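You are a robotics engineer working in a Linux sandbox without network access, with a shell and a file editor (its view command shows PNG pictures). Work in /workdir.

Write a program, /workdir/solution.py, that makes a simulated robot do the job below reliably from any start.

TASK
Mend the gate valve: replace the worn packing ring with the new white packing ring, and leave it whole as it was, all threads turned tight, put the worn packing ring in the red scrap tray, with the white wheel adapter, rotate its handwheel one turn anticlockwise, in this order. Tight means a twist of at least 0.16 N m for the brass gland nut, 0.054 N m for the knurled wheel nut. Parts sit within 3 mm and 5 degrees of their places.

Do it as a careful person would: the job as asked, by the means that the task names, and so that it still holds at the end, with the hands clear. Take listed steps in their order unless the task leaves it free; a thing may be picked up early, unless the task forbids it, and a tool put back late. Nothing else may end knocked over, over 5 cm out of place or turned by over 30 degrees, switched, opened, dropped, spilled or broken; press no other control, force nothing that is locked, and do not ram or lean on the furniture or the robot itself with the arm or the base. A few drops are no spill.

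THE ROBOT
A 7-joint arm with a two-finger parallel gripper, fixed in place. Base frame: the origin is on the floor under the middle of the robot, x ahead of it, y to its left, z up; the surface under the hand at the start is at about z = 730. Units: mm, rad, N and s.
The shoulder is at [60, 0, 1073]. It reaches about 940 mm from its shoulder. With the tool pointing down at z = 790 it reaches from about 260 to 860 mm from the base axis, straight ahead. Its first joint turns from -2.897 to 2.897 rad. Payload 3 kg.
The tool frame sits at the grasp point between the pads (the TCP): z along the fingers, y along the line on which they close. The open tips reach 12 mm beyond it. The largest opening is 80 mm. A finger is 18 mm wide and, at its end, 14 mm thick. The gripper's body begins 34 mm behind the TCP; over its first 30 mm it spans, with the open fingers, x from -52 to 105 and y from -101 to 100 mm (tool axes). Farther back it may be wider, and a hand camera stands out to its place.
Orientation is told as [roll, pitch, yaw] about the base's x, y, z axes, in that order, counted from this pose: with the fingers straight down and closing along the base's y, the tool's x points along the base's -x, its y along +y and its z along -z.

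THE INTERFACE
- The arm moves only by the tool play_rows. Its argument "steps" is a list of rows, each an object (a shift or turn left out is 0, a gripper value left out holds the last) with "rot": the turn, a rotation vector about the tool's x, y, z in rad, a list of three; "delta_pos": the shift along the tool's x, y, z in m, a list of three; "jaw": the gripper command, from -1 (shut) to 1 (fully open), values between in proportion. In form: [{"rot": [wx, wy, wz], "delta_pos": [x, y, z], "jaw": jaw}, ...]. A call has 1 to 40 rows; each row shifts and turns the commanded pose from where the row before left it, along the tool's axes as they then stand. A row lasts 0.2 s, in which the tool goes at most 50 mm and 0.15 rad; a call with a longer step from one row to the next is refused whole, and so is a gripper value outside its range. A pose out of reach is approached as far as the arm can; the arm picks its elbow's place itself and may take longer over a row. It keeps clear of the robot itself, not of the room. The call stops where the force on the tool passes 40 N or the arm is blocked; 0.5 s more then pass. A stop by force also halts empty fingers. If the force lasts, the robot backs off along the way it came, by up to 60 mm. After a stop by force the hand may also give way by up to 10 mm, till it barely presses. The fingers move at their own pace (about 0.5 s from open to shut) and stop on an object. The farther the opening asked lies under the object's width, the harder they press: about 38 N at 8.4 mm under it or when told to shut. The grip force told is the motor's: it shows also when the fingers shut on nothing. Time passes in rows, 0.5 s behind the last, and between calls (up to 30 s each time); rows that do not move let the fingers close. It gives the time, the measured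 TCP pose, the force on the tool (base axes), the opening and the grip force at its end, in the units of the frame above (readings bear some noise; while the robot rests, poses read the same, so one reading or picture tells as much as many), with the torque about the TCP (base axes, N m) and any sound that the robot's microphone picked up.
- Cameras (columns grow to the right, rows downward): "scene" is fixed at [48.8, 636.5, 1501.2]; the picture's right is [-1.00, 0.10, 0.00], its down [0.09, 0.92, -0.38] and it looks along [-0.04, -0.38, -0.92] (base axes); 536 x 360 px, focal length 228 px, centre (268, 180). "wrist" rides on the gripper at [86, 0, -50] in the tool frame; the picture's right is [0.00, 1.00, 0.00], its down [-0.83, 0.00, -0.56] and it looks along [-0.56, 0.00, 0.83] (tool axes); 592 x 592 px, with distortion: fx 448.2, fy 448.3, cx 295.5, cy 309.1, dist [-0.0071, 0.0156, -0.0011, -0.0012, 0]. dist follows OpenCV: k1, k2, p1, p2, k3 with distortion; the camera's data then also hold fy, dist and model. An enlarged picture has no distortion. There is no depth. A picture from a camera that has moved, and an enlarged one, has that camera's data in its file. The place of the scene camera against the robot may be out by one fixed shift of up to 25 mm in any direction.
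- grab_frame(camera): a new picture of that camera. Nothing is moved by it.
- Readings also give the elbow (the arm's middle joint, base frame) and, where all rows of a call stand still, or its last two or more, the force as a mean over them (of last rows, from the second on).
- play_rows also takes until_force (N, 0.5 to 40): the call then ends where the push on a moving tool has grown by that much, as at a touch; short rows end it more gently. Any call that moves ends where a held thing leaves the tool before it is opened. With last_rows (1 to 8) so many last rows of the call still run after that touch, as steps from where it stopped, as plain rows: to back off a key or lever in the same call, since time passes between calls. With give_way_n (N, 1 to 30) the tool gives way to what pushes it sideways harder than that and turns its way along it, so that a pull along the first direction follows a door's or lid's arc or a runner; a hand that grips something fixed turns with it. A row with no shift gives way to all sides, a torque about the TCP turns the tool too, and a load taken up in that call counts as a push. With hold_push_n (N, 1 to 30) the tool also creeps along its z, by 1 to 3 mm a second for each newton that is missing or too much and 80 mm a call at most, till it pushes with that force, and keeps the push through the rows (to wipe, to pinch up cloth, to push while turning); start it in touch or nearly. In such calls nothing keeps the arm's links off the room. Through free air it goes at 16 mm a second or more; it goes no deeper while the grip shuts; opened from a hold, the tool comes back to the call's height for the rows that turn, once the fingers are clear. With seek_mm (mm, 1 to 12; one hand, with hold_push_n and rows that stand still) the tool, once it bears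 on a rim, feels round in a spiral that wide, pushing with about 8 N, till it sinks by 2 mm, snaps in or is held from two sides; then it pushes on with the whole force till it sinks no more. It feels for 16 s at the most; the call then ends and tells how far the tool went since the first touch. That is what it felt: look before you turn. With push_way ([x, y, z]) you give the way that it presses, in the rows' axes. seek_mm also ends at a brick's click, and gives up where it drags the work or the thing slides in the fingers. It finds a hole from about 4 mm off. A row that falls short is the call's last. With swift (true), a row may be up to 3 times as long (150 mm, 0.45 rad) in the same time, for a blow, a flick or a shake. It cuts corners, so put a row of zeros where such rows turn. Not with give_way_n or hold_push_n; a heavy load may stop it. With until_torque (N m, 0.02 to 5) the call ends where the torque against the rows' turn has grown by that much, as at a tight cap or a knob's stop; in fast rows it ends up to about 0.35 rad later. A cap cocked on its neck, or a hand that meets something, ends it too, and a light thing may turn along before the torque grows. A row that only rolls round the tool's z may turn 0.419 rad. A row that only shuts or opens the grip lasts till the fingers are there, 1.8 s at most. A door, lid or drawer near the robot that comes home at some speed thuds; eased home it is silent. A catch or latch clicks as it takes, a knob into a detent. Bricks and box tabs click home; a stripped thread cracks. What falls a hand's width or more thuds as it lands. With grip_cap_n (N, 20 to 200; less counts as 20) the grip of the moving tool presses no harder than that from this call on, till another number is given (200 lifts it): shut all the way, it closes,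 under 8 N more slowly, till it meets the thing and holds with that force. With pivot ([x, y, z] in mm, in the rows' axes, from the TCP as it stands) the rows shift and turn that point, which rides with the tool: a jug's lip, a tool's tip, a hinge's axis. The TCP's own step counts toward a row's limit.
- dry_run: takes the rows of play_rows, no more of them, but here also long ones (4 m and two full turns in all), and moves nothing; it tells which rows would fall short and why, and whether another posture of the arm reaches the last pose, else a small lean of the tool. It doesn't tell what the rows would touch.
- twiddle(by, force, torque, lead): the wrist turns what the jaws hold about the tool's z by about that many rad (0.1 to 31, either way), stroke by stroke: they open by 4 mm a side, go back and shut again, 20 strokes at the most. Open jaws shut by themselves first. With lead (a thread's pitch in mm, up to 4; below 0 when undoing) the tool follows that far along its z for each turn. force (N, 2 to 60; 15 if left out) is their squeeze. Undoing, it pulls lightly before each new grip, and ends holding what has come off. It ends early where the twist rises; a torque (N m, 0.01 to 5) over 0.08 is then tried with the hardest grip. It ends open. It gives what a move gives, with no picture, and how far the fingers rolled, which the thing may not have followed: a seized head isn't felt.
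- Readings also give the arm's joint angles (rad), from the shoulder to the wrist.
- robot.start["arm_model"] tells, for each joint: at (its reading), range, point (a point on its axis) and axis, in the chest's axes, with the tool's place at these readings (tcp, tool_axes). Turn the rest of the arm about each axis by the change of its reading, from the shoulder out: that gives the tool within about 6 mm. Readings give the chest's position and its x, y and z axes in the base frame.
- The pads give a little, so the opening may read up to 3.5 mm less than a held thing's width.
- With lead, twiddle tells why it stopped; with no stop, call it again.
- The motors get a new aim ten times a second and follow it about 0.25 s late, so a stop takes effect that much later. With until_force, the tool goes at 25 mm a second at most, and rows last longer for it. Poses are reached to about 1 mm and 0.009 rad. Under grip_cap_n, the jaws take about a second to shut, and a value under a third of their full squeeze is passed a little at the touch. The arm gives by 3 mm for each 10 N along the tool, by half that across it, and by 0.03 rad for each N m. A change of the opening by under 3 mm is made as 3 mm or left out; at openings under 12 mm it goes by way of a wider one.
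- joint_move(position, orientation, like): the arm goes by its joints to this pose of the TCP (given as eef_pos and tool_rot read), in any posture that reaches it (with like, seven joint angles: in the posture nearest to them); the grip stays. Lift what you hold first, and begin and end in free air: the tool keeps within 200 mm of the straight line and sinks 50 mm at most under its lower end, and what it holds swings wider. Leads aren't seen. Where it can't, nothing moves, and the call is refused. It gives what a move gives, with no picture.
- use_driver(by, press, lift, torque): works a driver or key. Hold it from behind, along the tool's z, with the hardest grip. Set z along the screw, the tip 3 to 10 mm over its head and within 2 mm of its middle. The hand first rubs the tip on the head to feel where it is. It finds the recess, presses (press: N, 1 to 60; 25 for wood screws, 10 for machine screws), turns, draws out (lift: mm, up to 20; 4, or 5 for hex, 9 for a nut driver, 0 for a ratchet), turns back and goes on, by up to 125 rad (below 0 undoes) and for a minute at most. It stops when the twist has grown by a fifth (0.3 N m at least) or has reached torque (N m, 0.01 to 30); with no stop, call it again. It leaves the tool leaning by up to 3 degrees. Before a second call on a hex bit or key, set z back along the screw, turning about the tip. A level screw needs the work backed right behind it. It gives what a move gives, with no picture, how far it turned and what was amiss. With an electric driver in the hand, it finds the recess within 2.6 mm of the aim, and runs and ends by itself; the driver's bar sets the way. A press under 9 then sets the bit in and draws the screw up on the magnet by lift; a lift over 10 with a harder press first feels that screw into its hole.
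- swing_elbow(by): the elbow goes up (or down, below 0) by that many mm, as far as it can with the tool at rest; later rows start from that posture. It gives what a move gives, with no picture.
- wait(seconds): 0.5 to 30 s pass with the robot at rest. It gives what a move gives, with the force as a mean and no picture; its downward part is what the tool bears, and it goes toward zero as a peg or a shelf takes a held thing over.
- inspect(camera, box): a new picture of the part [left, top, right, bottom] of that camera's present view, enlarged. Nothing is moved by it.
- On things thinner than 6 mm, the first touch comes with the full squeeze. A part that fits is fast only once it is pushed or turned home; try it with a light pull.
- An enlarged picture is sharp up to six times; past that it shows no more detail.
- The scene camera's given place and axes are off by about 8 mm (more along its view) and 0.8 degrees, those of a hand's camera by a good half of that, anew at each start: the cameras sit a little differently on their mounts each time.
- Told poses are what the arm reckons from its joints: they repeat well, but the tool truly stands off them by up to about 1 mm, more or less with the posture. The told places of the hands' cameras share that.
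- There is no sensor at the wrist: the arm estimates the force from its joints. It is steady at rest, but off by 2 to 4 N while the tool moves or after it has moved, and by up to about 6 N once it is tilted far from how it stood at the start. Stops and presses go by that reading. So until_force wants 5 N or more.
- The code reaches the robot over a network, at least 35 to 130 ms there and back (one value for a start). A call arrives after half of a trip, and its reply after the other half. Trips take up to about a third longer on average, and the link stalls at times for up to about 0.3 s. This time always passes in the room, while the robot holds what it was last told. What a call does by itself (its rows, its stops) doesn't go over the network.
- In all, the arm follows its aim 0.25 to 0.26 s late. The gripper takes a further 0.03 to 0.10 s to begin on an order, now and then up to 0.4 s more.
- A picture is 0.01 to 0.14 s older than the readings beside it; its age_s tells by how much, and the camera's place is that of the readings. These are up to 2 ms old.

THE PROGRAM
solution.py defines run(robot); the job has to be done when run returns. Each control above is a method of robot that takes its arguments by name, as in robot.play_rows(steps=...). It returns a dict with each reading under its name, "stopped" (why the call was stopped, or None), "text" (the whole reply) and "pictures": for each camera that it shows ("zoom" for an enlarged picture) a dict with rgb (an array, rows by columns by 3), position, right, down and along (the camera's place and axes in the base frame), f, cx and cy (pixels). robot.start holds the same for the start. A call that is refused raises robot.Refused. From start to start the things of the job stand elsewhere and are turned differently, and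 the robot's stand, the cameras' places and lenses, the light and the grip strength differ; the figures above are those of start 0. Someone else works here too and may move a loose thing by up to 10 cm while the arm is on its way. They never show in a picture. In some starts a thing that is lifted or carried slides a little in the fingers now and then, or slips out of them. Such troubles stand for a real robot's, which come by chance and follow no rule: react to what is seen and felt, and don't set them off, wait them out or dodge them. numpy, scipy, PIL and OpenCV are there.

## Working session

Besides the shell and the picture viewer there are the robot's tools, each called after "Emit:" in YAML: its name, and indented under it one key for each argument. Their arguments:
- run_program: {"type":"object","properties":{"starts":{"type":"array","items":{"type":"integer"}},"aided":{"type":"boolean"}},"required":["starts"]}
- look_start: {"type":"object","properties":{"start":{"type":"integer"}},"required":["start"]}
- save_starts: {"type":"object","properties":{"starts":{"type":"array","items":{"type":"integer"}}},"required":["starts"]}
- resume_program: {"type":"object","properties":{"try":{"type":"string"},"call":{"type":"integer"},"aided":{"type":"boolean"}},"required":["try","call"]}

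Start 0 reads:
time: 0.0
eef_pos: [350.7, 386.8, 1101.3]
tool_rot: [0.002, 0.0, 0.0]
contact_force: [0.0, 0.0, 0.0]
ft_torque: [0.0, 0.0, 0.0]
width: 80.1
grip_force: 0.1
joint angles: [0.925, -0.215, 0.0, 2.231, 0.0, 1.124, 0.925]
elbow: [68.1, 11.1, 1399.2]
chest position: [0.1, -0.2, 1073.0]
chest axes: [[1.0, 0.0004, 0.0], [-0.0004, 1.0, 0.0], [0.0, 0.0, 1.0]]
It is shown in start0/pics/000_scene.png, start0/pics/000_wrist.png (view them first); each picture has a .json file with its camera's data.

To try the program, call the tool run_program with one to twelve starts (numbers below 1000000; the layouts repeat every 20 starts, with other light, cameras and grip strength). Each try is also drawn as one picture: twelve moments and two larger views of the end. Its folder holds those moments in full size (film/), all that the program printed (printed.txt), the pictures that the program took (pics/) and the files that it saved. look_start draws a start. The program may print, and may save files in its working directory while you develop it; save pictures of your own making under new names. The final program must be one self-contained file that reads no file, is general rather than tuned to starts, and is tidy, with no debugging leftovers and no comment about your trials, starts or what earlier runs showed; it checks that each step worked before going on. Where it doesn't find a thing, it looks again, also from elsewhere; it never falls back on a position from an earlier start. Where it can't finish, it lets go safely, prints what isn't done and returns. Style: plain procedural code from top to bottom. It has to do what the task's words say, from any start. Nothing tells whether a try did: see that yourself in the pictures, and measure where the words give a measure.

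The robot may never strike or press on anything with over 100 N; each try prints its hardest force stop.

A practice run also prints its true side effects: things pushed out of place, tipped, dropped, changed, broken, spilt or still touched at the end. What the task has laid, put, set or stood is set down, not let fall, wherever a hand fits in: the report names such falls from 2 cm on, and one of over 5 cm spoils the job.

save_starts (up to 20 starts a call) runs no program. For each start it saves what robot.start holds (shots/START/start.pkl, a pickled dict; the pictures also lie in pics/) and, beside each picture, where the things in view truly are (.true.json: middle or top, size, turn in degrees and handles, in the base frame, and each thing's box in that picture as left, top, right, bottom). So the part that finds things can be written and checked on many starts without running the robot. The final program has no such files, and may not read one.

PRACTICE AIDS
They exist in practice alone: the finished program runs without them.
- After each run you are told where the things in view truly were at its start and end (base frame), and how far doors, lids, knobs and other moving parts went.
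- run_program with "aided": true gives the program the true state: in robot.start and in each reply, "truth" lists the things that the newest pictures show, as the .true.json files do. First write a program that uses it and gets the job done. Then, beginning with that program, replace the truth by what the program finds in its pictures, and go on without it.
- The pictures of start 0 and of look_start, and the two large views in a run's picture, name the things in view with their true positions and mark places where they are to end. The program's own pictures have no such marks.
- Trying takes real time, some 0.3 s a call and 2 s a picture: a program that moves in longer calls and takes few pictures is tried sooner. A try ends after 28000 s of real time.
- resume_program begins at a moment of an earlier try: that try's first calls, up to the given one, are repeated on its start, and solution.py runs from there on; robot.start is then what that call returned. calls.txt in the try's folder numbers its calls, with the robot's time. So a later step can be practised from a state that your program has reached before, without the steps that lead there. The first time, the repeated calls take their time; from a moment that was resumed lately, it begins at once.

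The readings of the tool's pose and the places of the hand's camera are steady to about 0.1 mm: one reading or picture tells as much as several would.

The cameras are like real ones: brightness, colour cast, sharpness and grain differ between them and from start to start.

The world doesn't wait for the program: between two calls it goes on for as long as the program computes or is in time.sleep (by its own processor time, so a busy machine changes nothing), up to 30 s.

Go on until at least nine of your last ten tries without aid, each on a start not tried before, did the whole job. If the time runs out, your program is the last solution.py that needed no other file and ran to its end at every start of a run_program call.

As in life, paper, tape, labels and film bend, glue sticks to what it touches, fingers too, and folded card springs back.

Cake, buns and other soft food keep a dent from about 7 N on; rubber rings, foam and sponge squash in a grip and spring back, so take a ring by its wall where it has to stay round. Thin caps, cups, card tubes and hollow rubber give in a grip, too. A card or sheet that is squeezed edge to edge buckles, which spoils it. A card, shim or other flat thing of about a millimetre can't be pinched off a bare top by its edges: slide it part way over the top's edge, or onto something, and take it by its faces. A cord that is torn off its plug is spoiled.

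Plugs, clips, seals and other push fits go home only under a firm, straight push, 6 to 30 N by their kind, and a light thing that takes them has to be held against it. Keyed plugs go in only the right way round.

```bash
cd /workdir; ls -laR . | head -50; cat start0/pics/*.json; nproc; python3 -V; pip list 2>/dev/null
```

```text
.:
total 16
drwxr-xr-x  4 agent agent 4096 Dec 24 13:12 .
drwxr-xr-x 22 root  root  4096 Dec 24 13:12 ..
drwxr-xr-x  2 agent agent 4096 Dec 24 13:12 pics
drwxr-xr-x  3 agent agent 4096 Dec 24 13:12 start0

./pics:
total 8
drwxr-xr-x 2 agent agent 4096 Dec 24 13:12 .
drwxr-xr-x 4 agent agent 4096 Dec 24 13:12 ..

./start0:
total 12
drwxr-xr-x 3 agent agent 4096 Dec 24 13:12 .
drwxr-xr-x 4 agent agent 4096 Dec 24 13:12 ..
drwxr-xr-x 2 agent agent 4096 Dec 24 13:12 pics

./start0/pics:
total 820
drwxr-xr-x 2 agent agent   4096 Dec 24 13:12 .
drwxr-xr-x 3 agent agent   4096 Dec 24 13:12 ..
-rw-r--r-- 1 agent agent    191 Jan  1  1970 000_scene.json
-rw-r--r-- 1 agent agent 344444 Jan  1  1970 000_scene.png
-rw-r--r-- 1 agent agent    272 Jan  1  1970 000_wrist.json
-rw-r--r-- 1 agent agent 473769 Jan  1  1970 000_wrist.png
{"position": [48.8, 636.5, 1501.2], "right": [-0.9954, 0.0956, 0.0], "down": [0.0884, 0.92, -0.3818], "along": [-0.0365, -0.38, -0.9243], "f": 228.3, "cx": 268.0, "cy": 180.0, "age_s": 0.019}{"position": [264.5, 387.2, 1151.1], "right": [-0.0014, 1.0, 0.0012], "down": [0.8271, 0.0005, 0.5621], "along": [0.5621, 0.0018, -0.8271], "f": 448.2, "cx": 295.5, "cy": 309.1, "fy": 448.3, "dist": [-0.0071, 0.0156, -0.0011, -0.0012, 0], "model": "radial", "age_s": 0.04}2
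Python 3.13.15
```

View /workdir/start0/pics/000_scene.png

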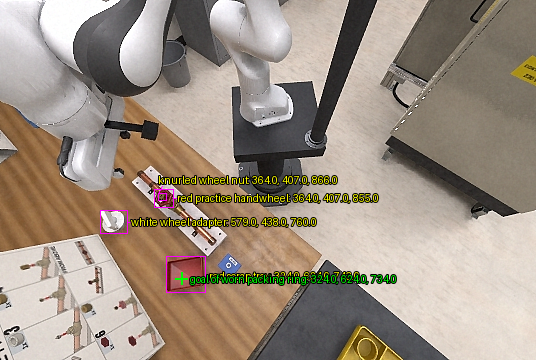

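View /workdir/start0/pics/000_wrist.png

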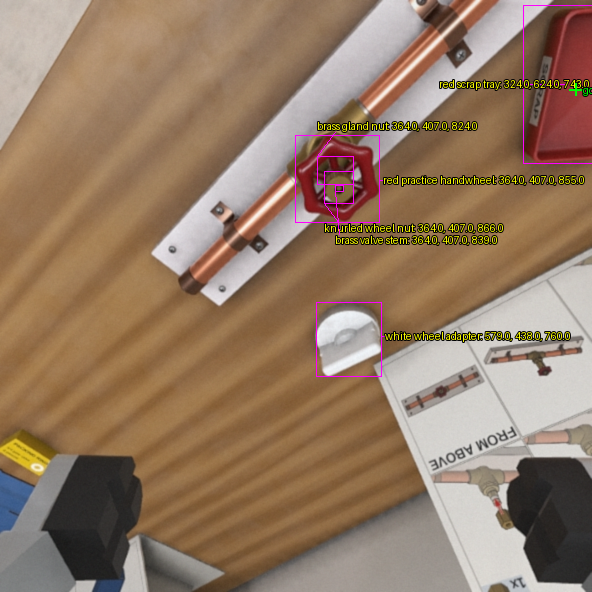

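Emit:
save_starts:
  starts: [0,1,2,3,4,5,6,7,8,9,10,11,12,13,14,15,16,17,18,19]

```text
shots/0: start.pkl, pics/000_scene.true.json, pics/000_wrist.true.json
shots/1: start.pkl, pics/000_scene.true.json, pics/000_wrist.true.json
shots/2: start.pkl, pics/000_scene.true.json, pics/000_wrist.true.json
shots/3: start.pkl, pics/000_scene.true.json, pics/000_wrist.true.json
shots/4: start.pkl, pics/000_scene.true.json, pics/000_wrist.true.json
shots/5: start.pkl, pics/000_scene.true.json, pics/000_wrist.true.json
shots/6: start.pkl, pics/000_scene.true.json, pics/000_wrist.true.json
shots/7: start.pkl, pics/000_scene.true.json, pics/000_wrist.true.json
shots/8: start.pkl, pics/000_scene.true.json, pics/000_wrist.true.json
shots/9: start.pkl, pics/000_scene.true.json, pics/000_wrist.true.json
shots/10: start.pkl, pics/000_scene.true.json, pics/000_wrist.true.json
shots/11: start.pkl, pics/000_scene.true.json, pics/000_wrist.true.json
shots/12: start.pkl, pics/000_scene.true.json, pics/000_wrist.true.json
shots/13: start.pkl, pics/000_scene.true.json, pics/000_wrist.true.json
shots/14: start.pkl, pics/000_scene.true.json, pics/000_wrist.true.json
shots/15: start.pkl, pics/000_scene.true.json, pics/000_wrist.true.json
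shots/16: start.pkl, pics/000_scene.true.json, pics/000_wrist.true.json
shots/17: start.pkl, pics/000_scene.true.json, pics/000_wrist.true.json
shots/18: start.pkl, pics/000_scene.true.json, pics/000_wrist.true.json
shots/19: start.pkl, pics/000_scene.true.json, pics/000_wrist.true.json
```

Emit:
look_start:
  start: 1

```text
time: 0.0
eef_pos: [365.6, 147.4, 1100.8]
tool_rot: [0.0, 0.002, 0.0]
contact_force: [0.0, 0.0, 0.0]
ft_torque: [0.0, 0.0, 0.0]
width: 79.9
grip_force: 0.1
joint angles: [0.421, -0.686, 0.024, 2.627, 0.017, 1.203, 0.433]
elbow: [-65.0, -54.0, 1370.1]
chest position: [-0.1, -0.1, 1072.8]
chest axes: [[1.0, -0.0002, 0.0], [0.0002, 1.0, 0.0], [0.0, 0.0, 1.0]]
pictures: runs/002_start1/pics/000_scene.png, runs/002_start1/pics/000_wrist.png
```

```bash
cd /workdir; cat shots/0/pics/*.true.json; echo; ls shots/0/pics; python3 -c "
import pickle
d=pickle.load(open('shots/0/start.pkl','rb'))
for k,v in d.items():
    if k=='pictures':
        for c,p in v.items(): print(c,{a:(b if a!='rgb' else b.shape) for a,b in p.items()})
    else: print(k,v)
import numpy,scipy,cv2,PIL
print(numpy.__version__,scipy.__version__,cv2.__version__,PIL.__version__)
"
```

```text
{"time_s": 0.0, "things": [{"name": "brass gland nut", "centre": [364.0, 407.0, 824.0], "size": [24.0, 28.0, 26.0], "yaw": -45.0, "tilt": 0, "foot_top_z": [811.0, 837.0]}, {"name": "red practice handwheel", "centre": [364.0, 407.0, 855.0], "size": [58.0, 52.0, 10.0], "yaw": -45.0, "tilt": 0, "foot_top_z": [850.0, 861.0], "box": [154, 189, 173, 207]}, {"name": "knurled wheel nut", "centre": [364.0, 407.0, 866.0], "size": [18.0, 17.0, 14.0], "yaw": -45.0, "tilt": 0, "foot_top_z": [859.0, 873.0], "box": [158, 193, 166, 200]}, {"name": "red scrap tray", "top": [324.0, 624.0, 734.0], "size": [104.0, 84.0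], "yaw": 4.0}, {"name": "white wheel adapter", "centre": [579.0, 438.0, 760.0], "size": [72.0, 72.0, 60.0], "yaw": 123.0, "tilt": 0, "foot_top_z": [730.0, 790.0], "box": [100, 210, 127, 233]}, {"name": "brass valve stem", "centre": [364.0, 407.0, 839.0], "moves": "turns", "axis": [0.0, 0.0, 1.0], "pivot": [364.0, 407.0, 850.0], "now": -0.0, "shut_open": [0.0, 1440.0]}, {"name": "red scrap tray", "centre": [324.0, 624.0, 743.0], "size": [110.0, 90.0, 26.0], "yaw": 4.0, "tilt": 0, "foot_top_z": [730.0, 756.0], "box": [166, 256, 205, 292]}]}{"time_s": 0.0, "things": [{"name": "brass gland nut", "centre": [364.0, 407.0, 824.0], "size": [24.0, 28.0, 26.0], "yaw": -45.0, "tilt": 0, "foot_top_z": [811.0, 837.0], "box": [317, 156, 353, 184]}, {"name": "red practice handwheel", "centre": [364.0, 407.0, 855.0], "size": [58.0, 52.0, 10.0], "yaw": -45.0, "tilt": 0, "foot_top_z": [850.0, 861.0], "box": [295, 135, 379, 222]}, {"name": "knurled wheel nut", "centre": [364.0, 407.0, 866.0], "size": [18.0, 17.0, 14.0], "yaw": -45.0, "tilt": 0, "foot_top_z": [859.0, 873.0], "box": [324, 171, 353, 203]}, {"name": "red scrap tray", "top": [324.0, 624.0, 734.0], "size": [104.0, 84.0], "yaw": 4.0}, {"name": "white wheel adapter", "centre": [579.0, 438.0, 760.0], "size": [72.0, 72.0, 60.0], "yaw": 123.0, "tilt": 0, "foot_top_z": [730.0, 790.0], "box": [316, 302, 381, 376]}, {"name": "brass valve stem", "centre": [364.0, 407.0, 839.0], "moves": "turns", "axis": [0.0, 0.0, 1.0], "pivot": [364.0, 407.0, 850.0], "now": -0.0, "shut_open": [0.0, 1440.0], "box": [335, 185, 343, 191]}, {"name": "red scrap tray", "centre": [324.0, 624.0, 743.0], "size": [110.0, 90.0, 26.0], "yaw": 4.0, "tilt": 0, "foot_top_z": [730.0, 756.0], "box": [523, 5, 606, 163]}]}
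000_scene.json
000_scene.png
000_scene.true.json
000_wrist.json
000_wrist.png
000_wrist.true.json
stopped None
text time: 0.0
eef_pos: [350.7, 386.8, 1101.3]
tool_rot: [0.002, 0.0, 0.0]
contact_force: [0.0, 0.0, 0.0]
ft_torque: [0.0, 0.0, 0.0]
width: 80.1
grip_force: 0.1
joint angles: [0.925, -0.215, 0.0, 2.231, 0.0, 1.124, 0.925]
elbow: [68.1, 11.1, 1399.2]
chest position: [0.1, -0.2, 1073.0]
chest axes: [[1.0, 0.0004, 0.0], [-0.0004, 1.0, 0.0], [0.0, 0.0, 1.0]]
time 0.0
eef_pos [350.7, 386.8, 1101.3]
tool_rot [0.002, 0.0, 0.0]
contact_force [0.0, 0.0, 0.0]
ft_torque [0.0, 0.0, 0.0]
width 80.1
grip_force 0.1
joint angles [0.925, -0.215, 0.0, 2.231, 0.0, 1.124, 0.925]
elbow [68.1, 11.1, 1399.2]
chest position [0.1, -0.2, 1073.0]
chest axes [[1.0, 0.0004, 0.0], [-0.0004, 1.0, 0.0], [0.0, 0.0, 1.0]]
scene {'position': array([  48.8,  636.5, 1501.2]), 'right': array([-0.9954,  0.0956,  0.    ]), 'down': array([ 0.0884,  0.92  , -0.3818]), 'along': array([-0.0365, -0.38  , -0.9243]), 'f': 228.3, 'cx': 268.0, 'cy': 180.0, 'age_s': 0.019, 'rgb': (360, 536, 3)}
wrist {'position': array([ 264.5,  387.2, 1151.1]), 'right': array([-0.0014,  1.    ,  0.0012]), 'down': array([8.271e-01, 5.000e-04, 5.621e-01]), 'along': array([ 0.5621,  0.0018, -0.8271]), 'f': 448.2, 'cx': 295.5, 'cy': 309.1, 'fy': 448.3, 'dist': array([-0.0071,  0.0156, -0.0011, -0.0012,  0.    ]), 'model': 'radial', 'age_s': 0.04, 'rgb': (592, 592, 3)}
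arm_model {'at': [0.9259, -0.2138, 0.00035, 2.23053, 0.0007, 1.12399, 0.92572], 'range': [[-2.86234, 2.86234], [-1.72788, 1.72788], [-2.86234, 2.86234], [0.10472, 3.03687], [-2.86234, 2.86234], [-0.57596, 3.12414], [-3.64774, 2.07694]], 'point': [[60.0, 0.0, 0.0], [60.0, 0.0, 0.0], [19.7, -53.6, 308.8], [68.1, 10.8, 326.3], [297.7, 316.2, 235.2], [297.7, 316.2, 235.2], [350.6, 386.6, 128.2]], 'axis': [[0.0, 0.0, 1.0], [-0.7991, 0.6011, 0.0], [-0.1276, -0.1696, 0.9772], [-0.7993, 0.6009, -0.0001], [0.5422, 0.7212, -0.4312], [-0.7991, 0.6012, 0.0006], [0.0001, 0.0011, -1.0]], 'slides': [False, False, False, False, False, False, False], 'tcp': [350.6, 386.8, 28.2], 'tool_axes': [[-1.0, -0.0001, -0.0001], [-0.0001, 1.0, 0.0011], [0.0001, 0.0011, -1.0]]}
2.3.5 1.16.1 4.12.0 12.3.0
```

View /workdir/runs/002_start1/pics/000_scene.png

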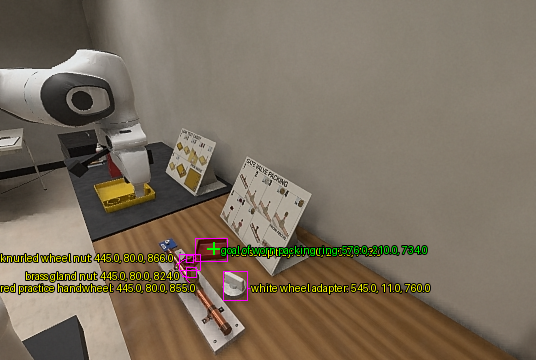

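View /workdir/runs/002_start1/pics/000_wrist.png

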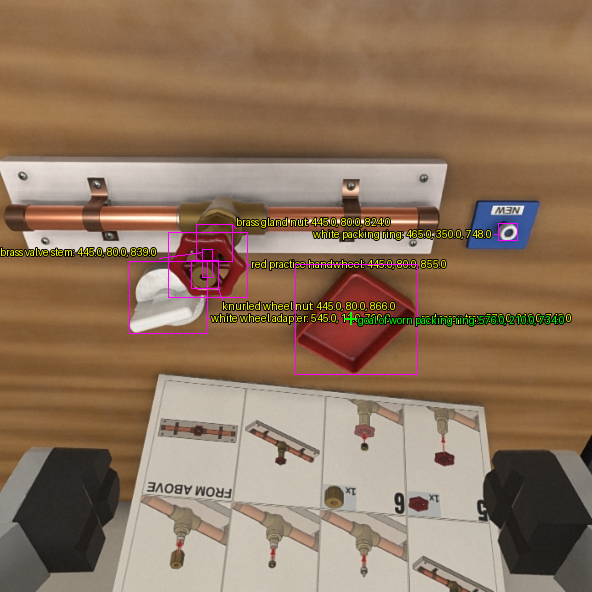

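```bash
cd /workdir; mkdir -p tmp; cat > tmp/sheet.py <<'E'
import pickle, numpy as np, cv2, json
W=[];S=[]
for s in range(20):
    d=pickle.load(open(f'shots/{s}/start.pkl','rb'))
    w=d['wrist'] if 'wrist' in d else d['pictures']['wrist']; sc=d['scene'] if 'scene' in d else d['pictures']['scene']
    a=cv2.cvtColor(w['rgb'],cv2.COLOR_RGB2BGR); cv2.putText(a,str(s),(10,40),0,1.3,(0,255,0),3); W.append(cv2.resize(a,(400,400),interpolation=cv2.INTER_AREA))
    a=cv2.cvtColor(sc['rgb'],cv2.COLOR_RGB2BGR); cv2.putText(a,str(s),(10,40),0,1.3,(0,255,0),3); S.append(a)
    print(s,d['eef_pos'],d['tool_rot'],'scene',sc['position'],sc['f'],'wf',w['f'],w['cx'],w['cy'],w['dist'], w['rgb'].shape, np.round(w['position']-np.array(d['eef_pos']),1))
    T={}
    for c in('scene','wrist'):
        for t in json.load(open(f'shots/{s}/pics/000_{c}.true.json'))['things']:
            if 'size' in t and 'centre' in t: T[t['name']]=t
    for n,t in T.items(): print('    ',n,t['centre'],t['size'],t['yaw'],t['tilt'],t['foot_top_z'])
cv2.imwrite('tmp/W.png',np.vstack([np.hstack(W[i*5:i*5+5]) for i in range(4)]))
cv2.imwrite('tmp/S.png',np.vstack([np.hstack(S[i*4:i*4+4]) for i in range(5)]))
print(d.keys())
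E
python3 tmp/sheet.py
```

```text
0 [350.7, 386.8, 1101.3] [0.002, 0.0, 0.0] scene [  48.8  636.5 1501.2] 228.3 wf 448.2 295.5 309.1 [-0.0071  0.0156 -0.0011 -0.0012  0.    ] (592, 592, 3) [-86.2   0.4  49.8]
     brass gland nut [364.0, 407.0, 824.0] [24.0, 28.0, 26.0] -45.0 0 [811.0, 837.0]
     red practice handwheel [364.0, 407.0, 855.0] [58.0, 52.0, 10.0] -45.0 0 [850.0, 861.0]
     knurled wheel nut [364.0, 407.0, 866.0] [18.0, 17.0, 14.0] -45.0 0 [859.0, 873.0]
     white wheel adapter [579.0, 438.0, 760.0] [72.0, 72.0, 60.0] 123.0 0 [730.0, 790.0]
     red scrap tray [324.0, 624.0, 743.0] [110.0, 90.0, 26.0] 4.0 0 [730.0, 756.0]
1 [365.6, 147.4, 1100.8] [0.0, 0.002, 0.0] scene [ 241.  -475.9 1358.7] 248.0 wf 448.2 295.5 309.1 [-0.0071  0.0156 -0.0011 -0.0012  0.    ] (592, 592, 3) [-85.7   0.3  50. ]
     white packing ring [465.0, 350.0, 748.0] [15.0, 15.0, 8.0] -90.0 0 [744.0, 752.0]
     brass gland nut [445.0, 80.0, 824.0] [24.0, 28.0, 26.0] -90.0 0 [811.0, 837.0]
     red practice handwheel [445.0, 80.0, 855.0] [58.0, 52.0, 10.0] -90.0 0 [850.0, 861.0]
     knurled wheel nut [445.0, 80.0, 866.0] [18.0, 17.0, 14.0] -90.0 0 [859.0, 873.0]
     white wheel adapter [545.0, 11.0, 760.0] [72.0, 72.0, 60.0] 108.0 0 [730.0, 790.0]
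     red scrap tray [576.0, 210.0, 743.0] [110.0, 90.0, 26.0] 145.0 0 [730.0, 756.0]
2 [339.8, 357.9, 1107.1] [0.002, 0.002, 0.0] scene [ 401.6  496.5 1338.7] 222.9 wf 448.2 295.5 309.1 [-0.0071  0.0156 -0.0011 -0.0012  0.    ] (592, 592, 3) [-86.5   0.4  50.1]
     white packing ring [187.0, 753.0, 748.0] [15.0, 15.0, 8.0] -45.0 0 [744.0, 752.0]
     brass gland nut [364.0, 548.0, 824.0] [24.0, 28.0, 26.0] -45.0 0 [811.0, 837.0]
     red practice handwheel [364.0, 548.0, 855.0] [58.0, 52.0, 10.0] -45.0 0 [850.0, 861.0]
     knurled wheel nut [364.0, 548.0, 866.0] [18.0, 17.0, 14.0] -45.0 0 [859.0, 873.0]
     white wheel adapter [597.0, 516.0, 760.0] [72.0, 72.0, 60.0] 27.0 0 [730.0, 790.0]
3 [446.4, -133.3, 1067.8] [-0.002, 0.0, 0.002] scene [ 242.9  627.9 1358.2] 262.1 wf 448.2 295.5 309.1 [-0.0071  0.0156 -0.0011 -0.0012  0.    ] (592, 592, 3) [-85.4   0.4  49.6]
     white packing ring [465.0, 250.0, 748.0] [15.0, 15.0, 8.0] -90.0 0 [744.0, 752.0]
     brass gland nut [445.0, -20.0, 824.0] [24.0, 28.0, 26.0] -90.0 0 [811.0, 837.0]
     red practice handwheel [445.0, -20.0, 855.0] [58.0, 52.0, 10.0] -90.0 0 [850.0, 861.0]
     knurled wheel nut [445.0, -20.0, 866.0] [18.0, 17.0, 14.0] -90.0 0 [859.0, 873.0]
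     white wheel adapter [583.0, -197.0, 760.0] [72.0, 72.0, 60.0] -97.0 0 [730.0, 790.0]
     red scrap tray [617.0, 48.0, 743.0] [110.0, 90.0, 26.0] 130.0 0 [730.0, 756.0]
     leaflet [816.0, -53.0, 863.0] [420.0, 193.0, 265.0] -90.0 0 [730.0, 995.0]
4 [-11.1, 499.0, 1052.3] [0.0, 0.0, 0.0] scene [ 387.5  638.7 1342.8] 198.1 wf 448.2 295.5 309.1 [-0.0071  0.0156 -0.0011 -0.0012  0.    ] (592, 592, 3) [-85.5  -0.6  49.7]
     white packing ring [222.0, 718.0, 748.0] [15.0, 15.0, 8.0] -45.0 0 [744.0, 752.0]
     brass gland nut [399.0, 513.0, 824.0] [24.0, 28.0, 26.0] -45.0 0 [811.0, 837.0]
     red practice handwheel [399.0, 513.0, 855.0] [58.0, 52.0, 10.0] -45.0 0 [850.0, 861.0]
     knurled wheel nut [399.0, 513.0, 866.0] [18.0, 17.0, 14.0] -45.0 0 [859.0, 873.0]
     white wheel adapter [599.0, 523.0, 760.0] [72.0, 72.0, 60.0] 27.0 0 [730.0, 790.0]
5 [394.5, 395.1, 1076.0] [0.0, 0.0, 0.0] scene [ 225.8  634.1 1342.9] 200.3 wf 448.2 295.5 309.1 [-0.0071  0.0156 -0.0011 -0.0012  0.    ] (592, 592, 3) [-86.7   0.3  49.7]
     brass gland nut [329.0, 442.0, 824.0] [24.0, 28.0, 26.0] -45.0 0 [811.0, 837.0]
     red practice handwheel [329.0, 442.0, 855.0] [58.0, 52.0, 10.0] -45.0 0 [850.0, 861.0]
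     knurled wheel nut [329.0, 442.0, 866.0] [18.0, 17.0, 14.0] -45.0 0 [859.0, 873.0]
     white wheel adapter [584.0, 386.0, 760.0] [72.0, 72.0, 60.0] -98.0 0 [730.0, 790.0]
     red scrap tray [347.0, 653.0, 743.0] [110.0, 90.0, 26.0] 100.0 0 [730.0, 756.0]
6 [136.3, 476.4, 1034.1] [0.0, 0.0, 0.0] scene [ 385.9  648.5 1341.4] 232.1 wf 448.2 295.5 309.1 [-0.0071  0.0156 -0.0011 -0.0012  0.    ] (592, 592, 3) [-86.3  -0.7  49.7]
     brass gland nut [293.0, 548.0, 824.0] [24.0, 28.0, 26.0] -45.0 0 [811.0, 837.0]
     red practice handwheel [293.0, 548.0, 855.0] [58.0, 52.0, 10.0] -45.0 0 [850.0, 861.0]
     knurled wheel nut [293.0, 548.0, 866.0] [18.0, 17.0, 14.0] -45.0 0 [859.0, 873.0]
     white wheel adapter [456.0, 588.0, 760.0] [72.0, 72.0, 60.0] 121.0 0 [730.0, 790.0]
     red scrap tray [359.0, 687.0, 743.0] [110.0, 90.0, 26.0] -78.0 0 [730.0, 756.0]
7 [402.0, 83.8, 1095.8] [-0.002, 0.0, 0.002] scene [ 213.  -468.8 1358.7] 273.1 wf 448.2 295.5 309.1 [-0.0071  0.0156 -0.0011 -0.0012  0.    ] (592, 592, 3) [-86.    0.7  49.8]
     brass gland nut [364.0, 477.0, 824.0] [24.0, 28.0, 26.0] -45.0 0 [811.0, 837.0]
     red practice handwheel [364.0, 477.0, 855.0] [58.0, 52.0, 10.0] -45.0 0 [850.0, 861.0]
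     white wheel adapter [578.0, 357.0, 760.0] [72.0, 72.0, 60.0] 130.0 0 [730.0, 790.0]
8 [472.4, 75.2, 1073.0] [0.0, 0.0, 0.0] scene [ 237.8  637.5 1345.9] 194.9 wf 448.2 295.5 309.1 [-0.0071  0.0156 -0.0011 -0.0012  0.    ] (592, 592, 3) [-86.5  -0.6  49.7]
     white packing ring [187.0, 612.0, 748.0] [15.0, 15.0, 8.0] -45.0 0 [744.0, 752.0]
     red practice handwheel [364.0, 407.0, 855.0] [58.0, 52.0, 10.0] -45.0 0 [850.0, 861.0]
     knurled wheel nut [364.0, 407.0, 866.0] [18.0, 17.0, 14.0] -45.0 0 [859.0, 873.0]
     white wheel adapter [534.0, 508.0, 760.0] [72.0, 72.0, 60.0] 17.0 0 [730.0, 790.0]
9 [268.5, 448.0, 1046.0] [0.0, 0.0, 0.0] scene [ 405.2 -472.9 1351.6] 275.9 wf 448.2 295.5 309.1 [-0.0071  0.0156 -0.0011 -0.0012  0.    ] (592, 592, 3) [-86.3   0.   50.1]
     white packing ring [187.0, 541.0, 748.0] [15.0, 15.0, 8.0] -45.0 0 [744.0, 752.0]
     brass gland nut [364.0, 336.0, 824.0] [24.0, 28.0, 26.0] -45.0 0 [811.0, 837.0]
     red practice handwheel [364.0, 336.0, 855.0] [58.0, 52.0, 10.0] -45.0 0 [850.0, 861.0]
     knurled wheel nut [364.0, 336.0, 866.0] [18.0, 17.0, 14.0] -45.0 0 [859.0, 873.0]
     white wheel adapter [607.0, 139.0, 760.0] [72.0, 72.0, 60.0] 6.0 0 [730.0, 790.0]
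     red scrap tray [341.0, 548.0, 743.0] [110.0, 90.0, 26.0] 3.0 0 [730.0, 756.0]
10 [375.8, 306.9, 1054.1] [0.0, 0.0, 0.0] scene [  70.2  640.1 1346.6] 273.7 wf 448.2 295.5 309.1 [-0.0071  0.0156 -0.0011 -0.0012  0.    ] (592, 592, 3) [-86.1  -0.4  49.7]
     white packing ring [152.0, 576.0, 748.0] [15.0, 15.0, 8.0] -45.0 0 [744.0, 752.0]
     brass gland nut [329.0, 371.0, 824.0] [24.0, 28.0, 26.0] -45.0 0 [811.0, 837.0]
     red practice handwheel [329.0, 371.0, 855.0] [58.0, 52.0, 10.0] -45.0 0 [850.0, 861.0]
     knurled wheel nut [329.0, 371.0, 866.0] [18.0, 17.0, 14.0] -45.0 0 [859.0, 873.0]
     white wheel adapter [376.0, 505.0, 760.0] [72.0, 72.0, 60.0] 100.0 0 [730.0, 790.0]
11 [-130.9, 481.6, 1094.0] [0.002, 0.0, 0.002] scene [ 385.5  634.2 1345.7] 220.3 wf 448.2 295.5 309.1 [-0.0071  0.0156 -0.0011 -0.0012  0.    ] (592, 592, 3) [-86.1   0.2  49.7]
     white packing ring [81.0, 647.0, 748.0] [15.0, 15.0, 8.0] -45.0 0 [744.0, 752.0]
     brass gland nut [258.0, 442.0, 824.0] [24.0, 28.0, 26.0] -45.0 0 [811.0, 837.0]
     red practice handwheel [258.0, 442.0, 855.0] [58.0, 52.0, 10.0] -45.0 0 [850.0, 861.0]
     knurled wheel nut [258.0, 442.0, 866.0] [18.0, 17.0, 14.0] -45.0 0 [859.0, 873.0]
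     white wheel adapter [563.0, 330.0, 760.0] [72.0, 72.0, 60.0] 152.0 0 [730.0, 790.0]
12 [57.1, 414.4, 1032.5] [0.0, 0.0, 0.0] scene [ 218.6  638.1 1340.6] 236.5 wf 448.2 295.5 309.1 [-0.0071  0.0156 -0.0011 -0.0012  0.    ] (592, 592, 3) [-85.5   0.4  49.7]
     white packing ring [116.0, 753.0, 748.0] [15.0, 15.0, 8.0] -45.0 0 [744.0, 752.0]
     brass gland nut [293.0, 548.0, 824.0] [24.0, 28.0, 26.0] -45.0 0 [811.0, 837.0]
     red practice handwheel [293.0, 548.0, 855.0] [58.0, 52.0, 10.0] -45.0 0 [850.0, 861.0]
     knurled wheel nut [293.0, 548.0, 866.0] [18.0, 17.0, 14.0] -45.0 0 [859.0, 873.0]
     white wheel adapter [474.0, 516.0, 760.0] [72.0, 72.0, 60.0] 101.0 0 [730.0, 790.0]
13 [127.4, 480.7, 1086.4] [0.0, 0.0, 0.002] scene [ 225.2  633.  1343.4] 241.2 wf 448.2 295.5 309.1 [-0.0071  0.0156 -0.0011 -0.0012  0.    ] (592, 592, 3) [-85.3  -0.3  49.9]
     white packing ring [258.0, 612.0, 748.0] [15.0, 15.0, 8.0] -45.0 0 [744.0, 752.0]
     brass gland nut [435.0, 407.0, 824.0] [24.0, 28.0, 26.0] -45.0 0 [811.0, 837.0]
     red practice handwheel [435.0, 407.0, 855.0] [58.0, 52.0, 10.0] -45.0 0 [850.0, 861.0]
     knurled wheel nut [435.0, 407.0, 866.0] [18.0, 17.0, 14.0] -45.0 0 [859.0, 873.0]
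     white wheel adapter [638.0, 347.0, 760.0] [72.0, 72.0, 60.0] -142.0 0 [730.0, 790.0]
14 [361.5, 404.7, 1048.7] [0.0, 0.0, 0.0] scene [  70.7  647.7 1345.3] 248.8 wf 448.2 295.5 309.1 [-0.0071  0.0156 -0.0011 -0.0012  0.    ] (592, 592, 3) [-85.5  -0.4  49.7]
     white packing ring [187.0, 612.0, 748.0] [15.0, 15.0, 8.0] -45.0 0 [744.0, 752.0]
     brass gland nut [364.0, 407.0, 824.0] [24.0, 28.0, 26.0] -45.0 0 [811.0, 837.0]
     red practice handwheel [364.0, 407.0, 855.0] [58.0, 52.0, 10.0] -45.0 0 [850.0, 861.0]
     knurled wheel nut [364.0, 407.0, 866.0] [18.0, 17.0, 14.0] -45.0 0 [859.0, 873.0]
     white wheel adapter [613.0, 257.0, 760.0] [72.0, 72.0, 60.0] 145.0 0 [730.0, 790.0]
     red scrap tray [342.0, 583.0, 743.0] [110.0, 90.0, 26.0] -127.0 0 [730.0, 756.0]
     leaflet [554.0, 704.0, 863.0] [420.0, 193.0, 265.0] -40.0 0 [730.0, 995.0]
15 [394.4, 273.4, 1097.4] [0.0, 0.0, 0.002] scene [ 218.2  632.2 1343.4] 206.9 wf 448.2 295.5 309.1 [-0.0071  0.0156 -0.0011 -0.0012  0.    ] (592, 592, 3) [-86.5  -0.5  50. ]
     white packing ring [152.0, 718.0, 748.0] [15.0, 15.0, 8.0] -45.0 0 [744.0, 752.0]
     red practice handwheel [329.0, 513.0, 855.0] [58.0, 52.0, 10.0] -45.0 0 [850.0, 861.0]
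     knurled wheel nut [329.0, 513.0, 866.0] [18.0, 17.0, 14.0] -45.0 0 [859.0, 873.0]
     white wheel adapter [660.0, 367.0, 760.0] [72.0, 72.0, 60.0] 160.0 0 [730.0, 790.0]
16 [122.2, 392.0, 1086.6] [-0.002, 0.0, 0.0] scene [ 378.   651.1 1506.2] 198.3 wf 448.2 295.5 309.1 [-0.0071  0.0156 -0.0011 -0.0012  0.    ] (592, 592, 3) [-85.4  -0.2  50. ]
     brass gland nut [258.0, 513.0, 824.0] [24.0, 28.0, 26.0] -45.0 0 [811.0, 837.0]
     red practice handwheel [258.0, 513.0, 855.0] [58.0, 52.0, 10.0] -45.0 0 [850.0, 861.0]
     knurled wheel nut [258.0, 513.0, 866.0] [18.0, 17.0, 14.0] -45.0 0 [859.0, 873.0]
     white wheel adapter [329.0, 586.0, 760.0] [72.0, 72.0, 60.0] -75.0 0 [730.0, 790.0]
17 [102.9, 407.7, 1030.7] [0.0, 0.0, 0.0] scene [ 227.1  488.5 1341.2] 217.9 wf 448.2 295.5 309.1 [-0.0071  0.0156 -0.0011 -0.0012  0.    ] (592, 592, 3) [-85.9   0.2  49.9]
     white packing ring [152.0, 576.0, 748.0] [15.0, 15.0, 8.0] -45.0 0 [744.0, 752.0]
     brass gland nut [329.0, 371.0, 824.0] [24.0, 28.0, 26.0] -45.0 0 [811.0, 837.0]
     red practice handwheel [329.0, 371.0, 855.0] [58.0, 52.0, 10.0] -45.0 0 [850.0, 861.0]
     knurled wheel nut [329.0, 371.0, 866.0] [18.0, 17.0, 14.0] -45.0 0 [859.0, 873.0]
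     white wheel adapter [752.0, 231.0, 760.0] [72.0, 72.0, 60.0] -163.0 0 [730.0, 790.0]
     red scrap tray [376.0, 513.0, 743.0] [110.0, 90.0, 26.0] -147.0 0 [730.0, 756.0]
18 [144.4, 524.1, 1070.4] [0.0, 0.0, 0.0] scene [ 386.8  648.9 1341. ] 200.8 wf 448.2 295.5 309.1 [-0.0071  0.0156 -0.0011 -0.0012  0.    ] (592, 592, 3) [-86.5  -0.5  49.7]
     brass gland nut [223.0, 477.0, 824.0] [24.0, 28.0, 26.0] -45.0 0 [811.0, 837.0]
     red practice handwheel [223.0, 477.0, 855.0] [58.0, 52.0, 10.0] -45.0 0 [850.0, 861.0]
     knurled wheel nut [223.0, 477.0, 866.0] [18.0, 17.0, 14.0] -45.0 0 [859.0, 873.0]
     white wheel adapter [387.0, 505.0, 760.0] [72.0, 72.0, 60.0] 88.0 0 [730.0, 790.0]
     red scrap tray [262.0, 613.0, 743.0] [110.0, 90.0, 26.0] 19.0 0 [730.0, 756.0]
     leaflet [466.0, 710.0, 863.0] [420.0, 193.0, 265.0] -50.0 0 [730.0, 995.0]
19 [457.3, 275.2, 1041.6] [0.0, 0.0, 0.002] scene [  73.3  647.5 1347.5] 236.3 wf 448.2 295.5 309.1 [-0.0071  0.0156 -0.0011 -0.0012  0.    ] (592, 592, 3) [-86.9  -0.2  49.8]
     white packing ring [187.0, 612.0, 748.0] [15.0, 15.0, 8.0] -45.0 0 [744.0, 752.0]
     brass gland nut [364.0, 407.0, 824.0] [24.0, 28.0, 26.0] -45.0 0 [811.0, 837.0]
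     red practice handwheel [364.0, 407.0, 855.0] [58.0, 52.0, 10.0] -45.0 0 [850.0, 861.0]
     knurled wheel nut [364.0, 407.0, 866.0] [18.0, 17.0, 14.0] -45.0 0 [859.0, 873.0]
     white wheel adapter [513.0, 419.0, 760.0] [72.0, 72.0, 60.0] 135.0 0 [730.0, 790.0]
     red scrap tray [423.0, 552.0, 743.0] [110.0, 90.0, 26.0] -62.0 0 [730.0, 756.0]
dict_keys(['stopped', 'text', 'time', 'eef_pos', 'tool_rot', 'contact_force', 'ft_torque', 'width', 'grip_force', 'joint angles', 'elbow', 'chest position', 'chest axes', 'pictures', 'arm_model'])
```

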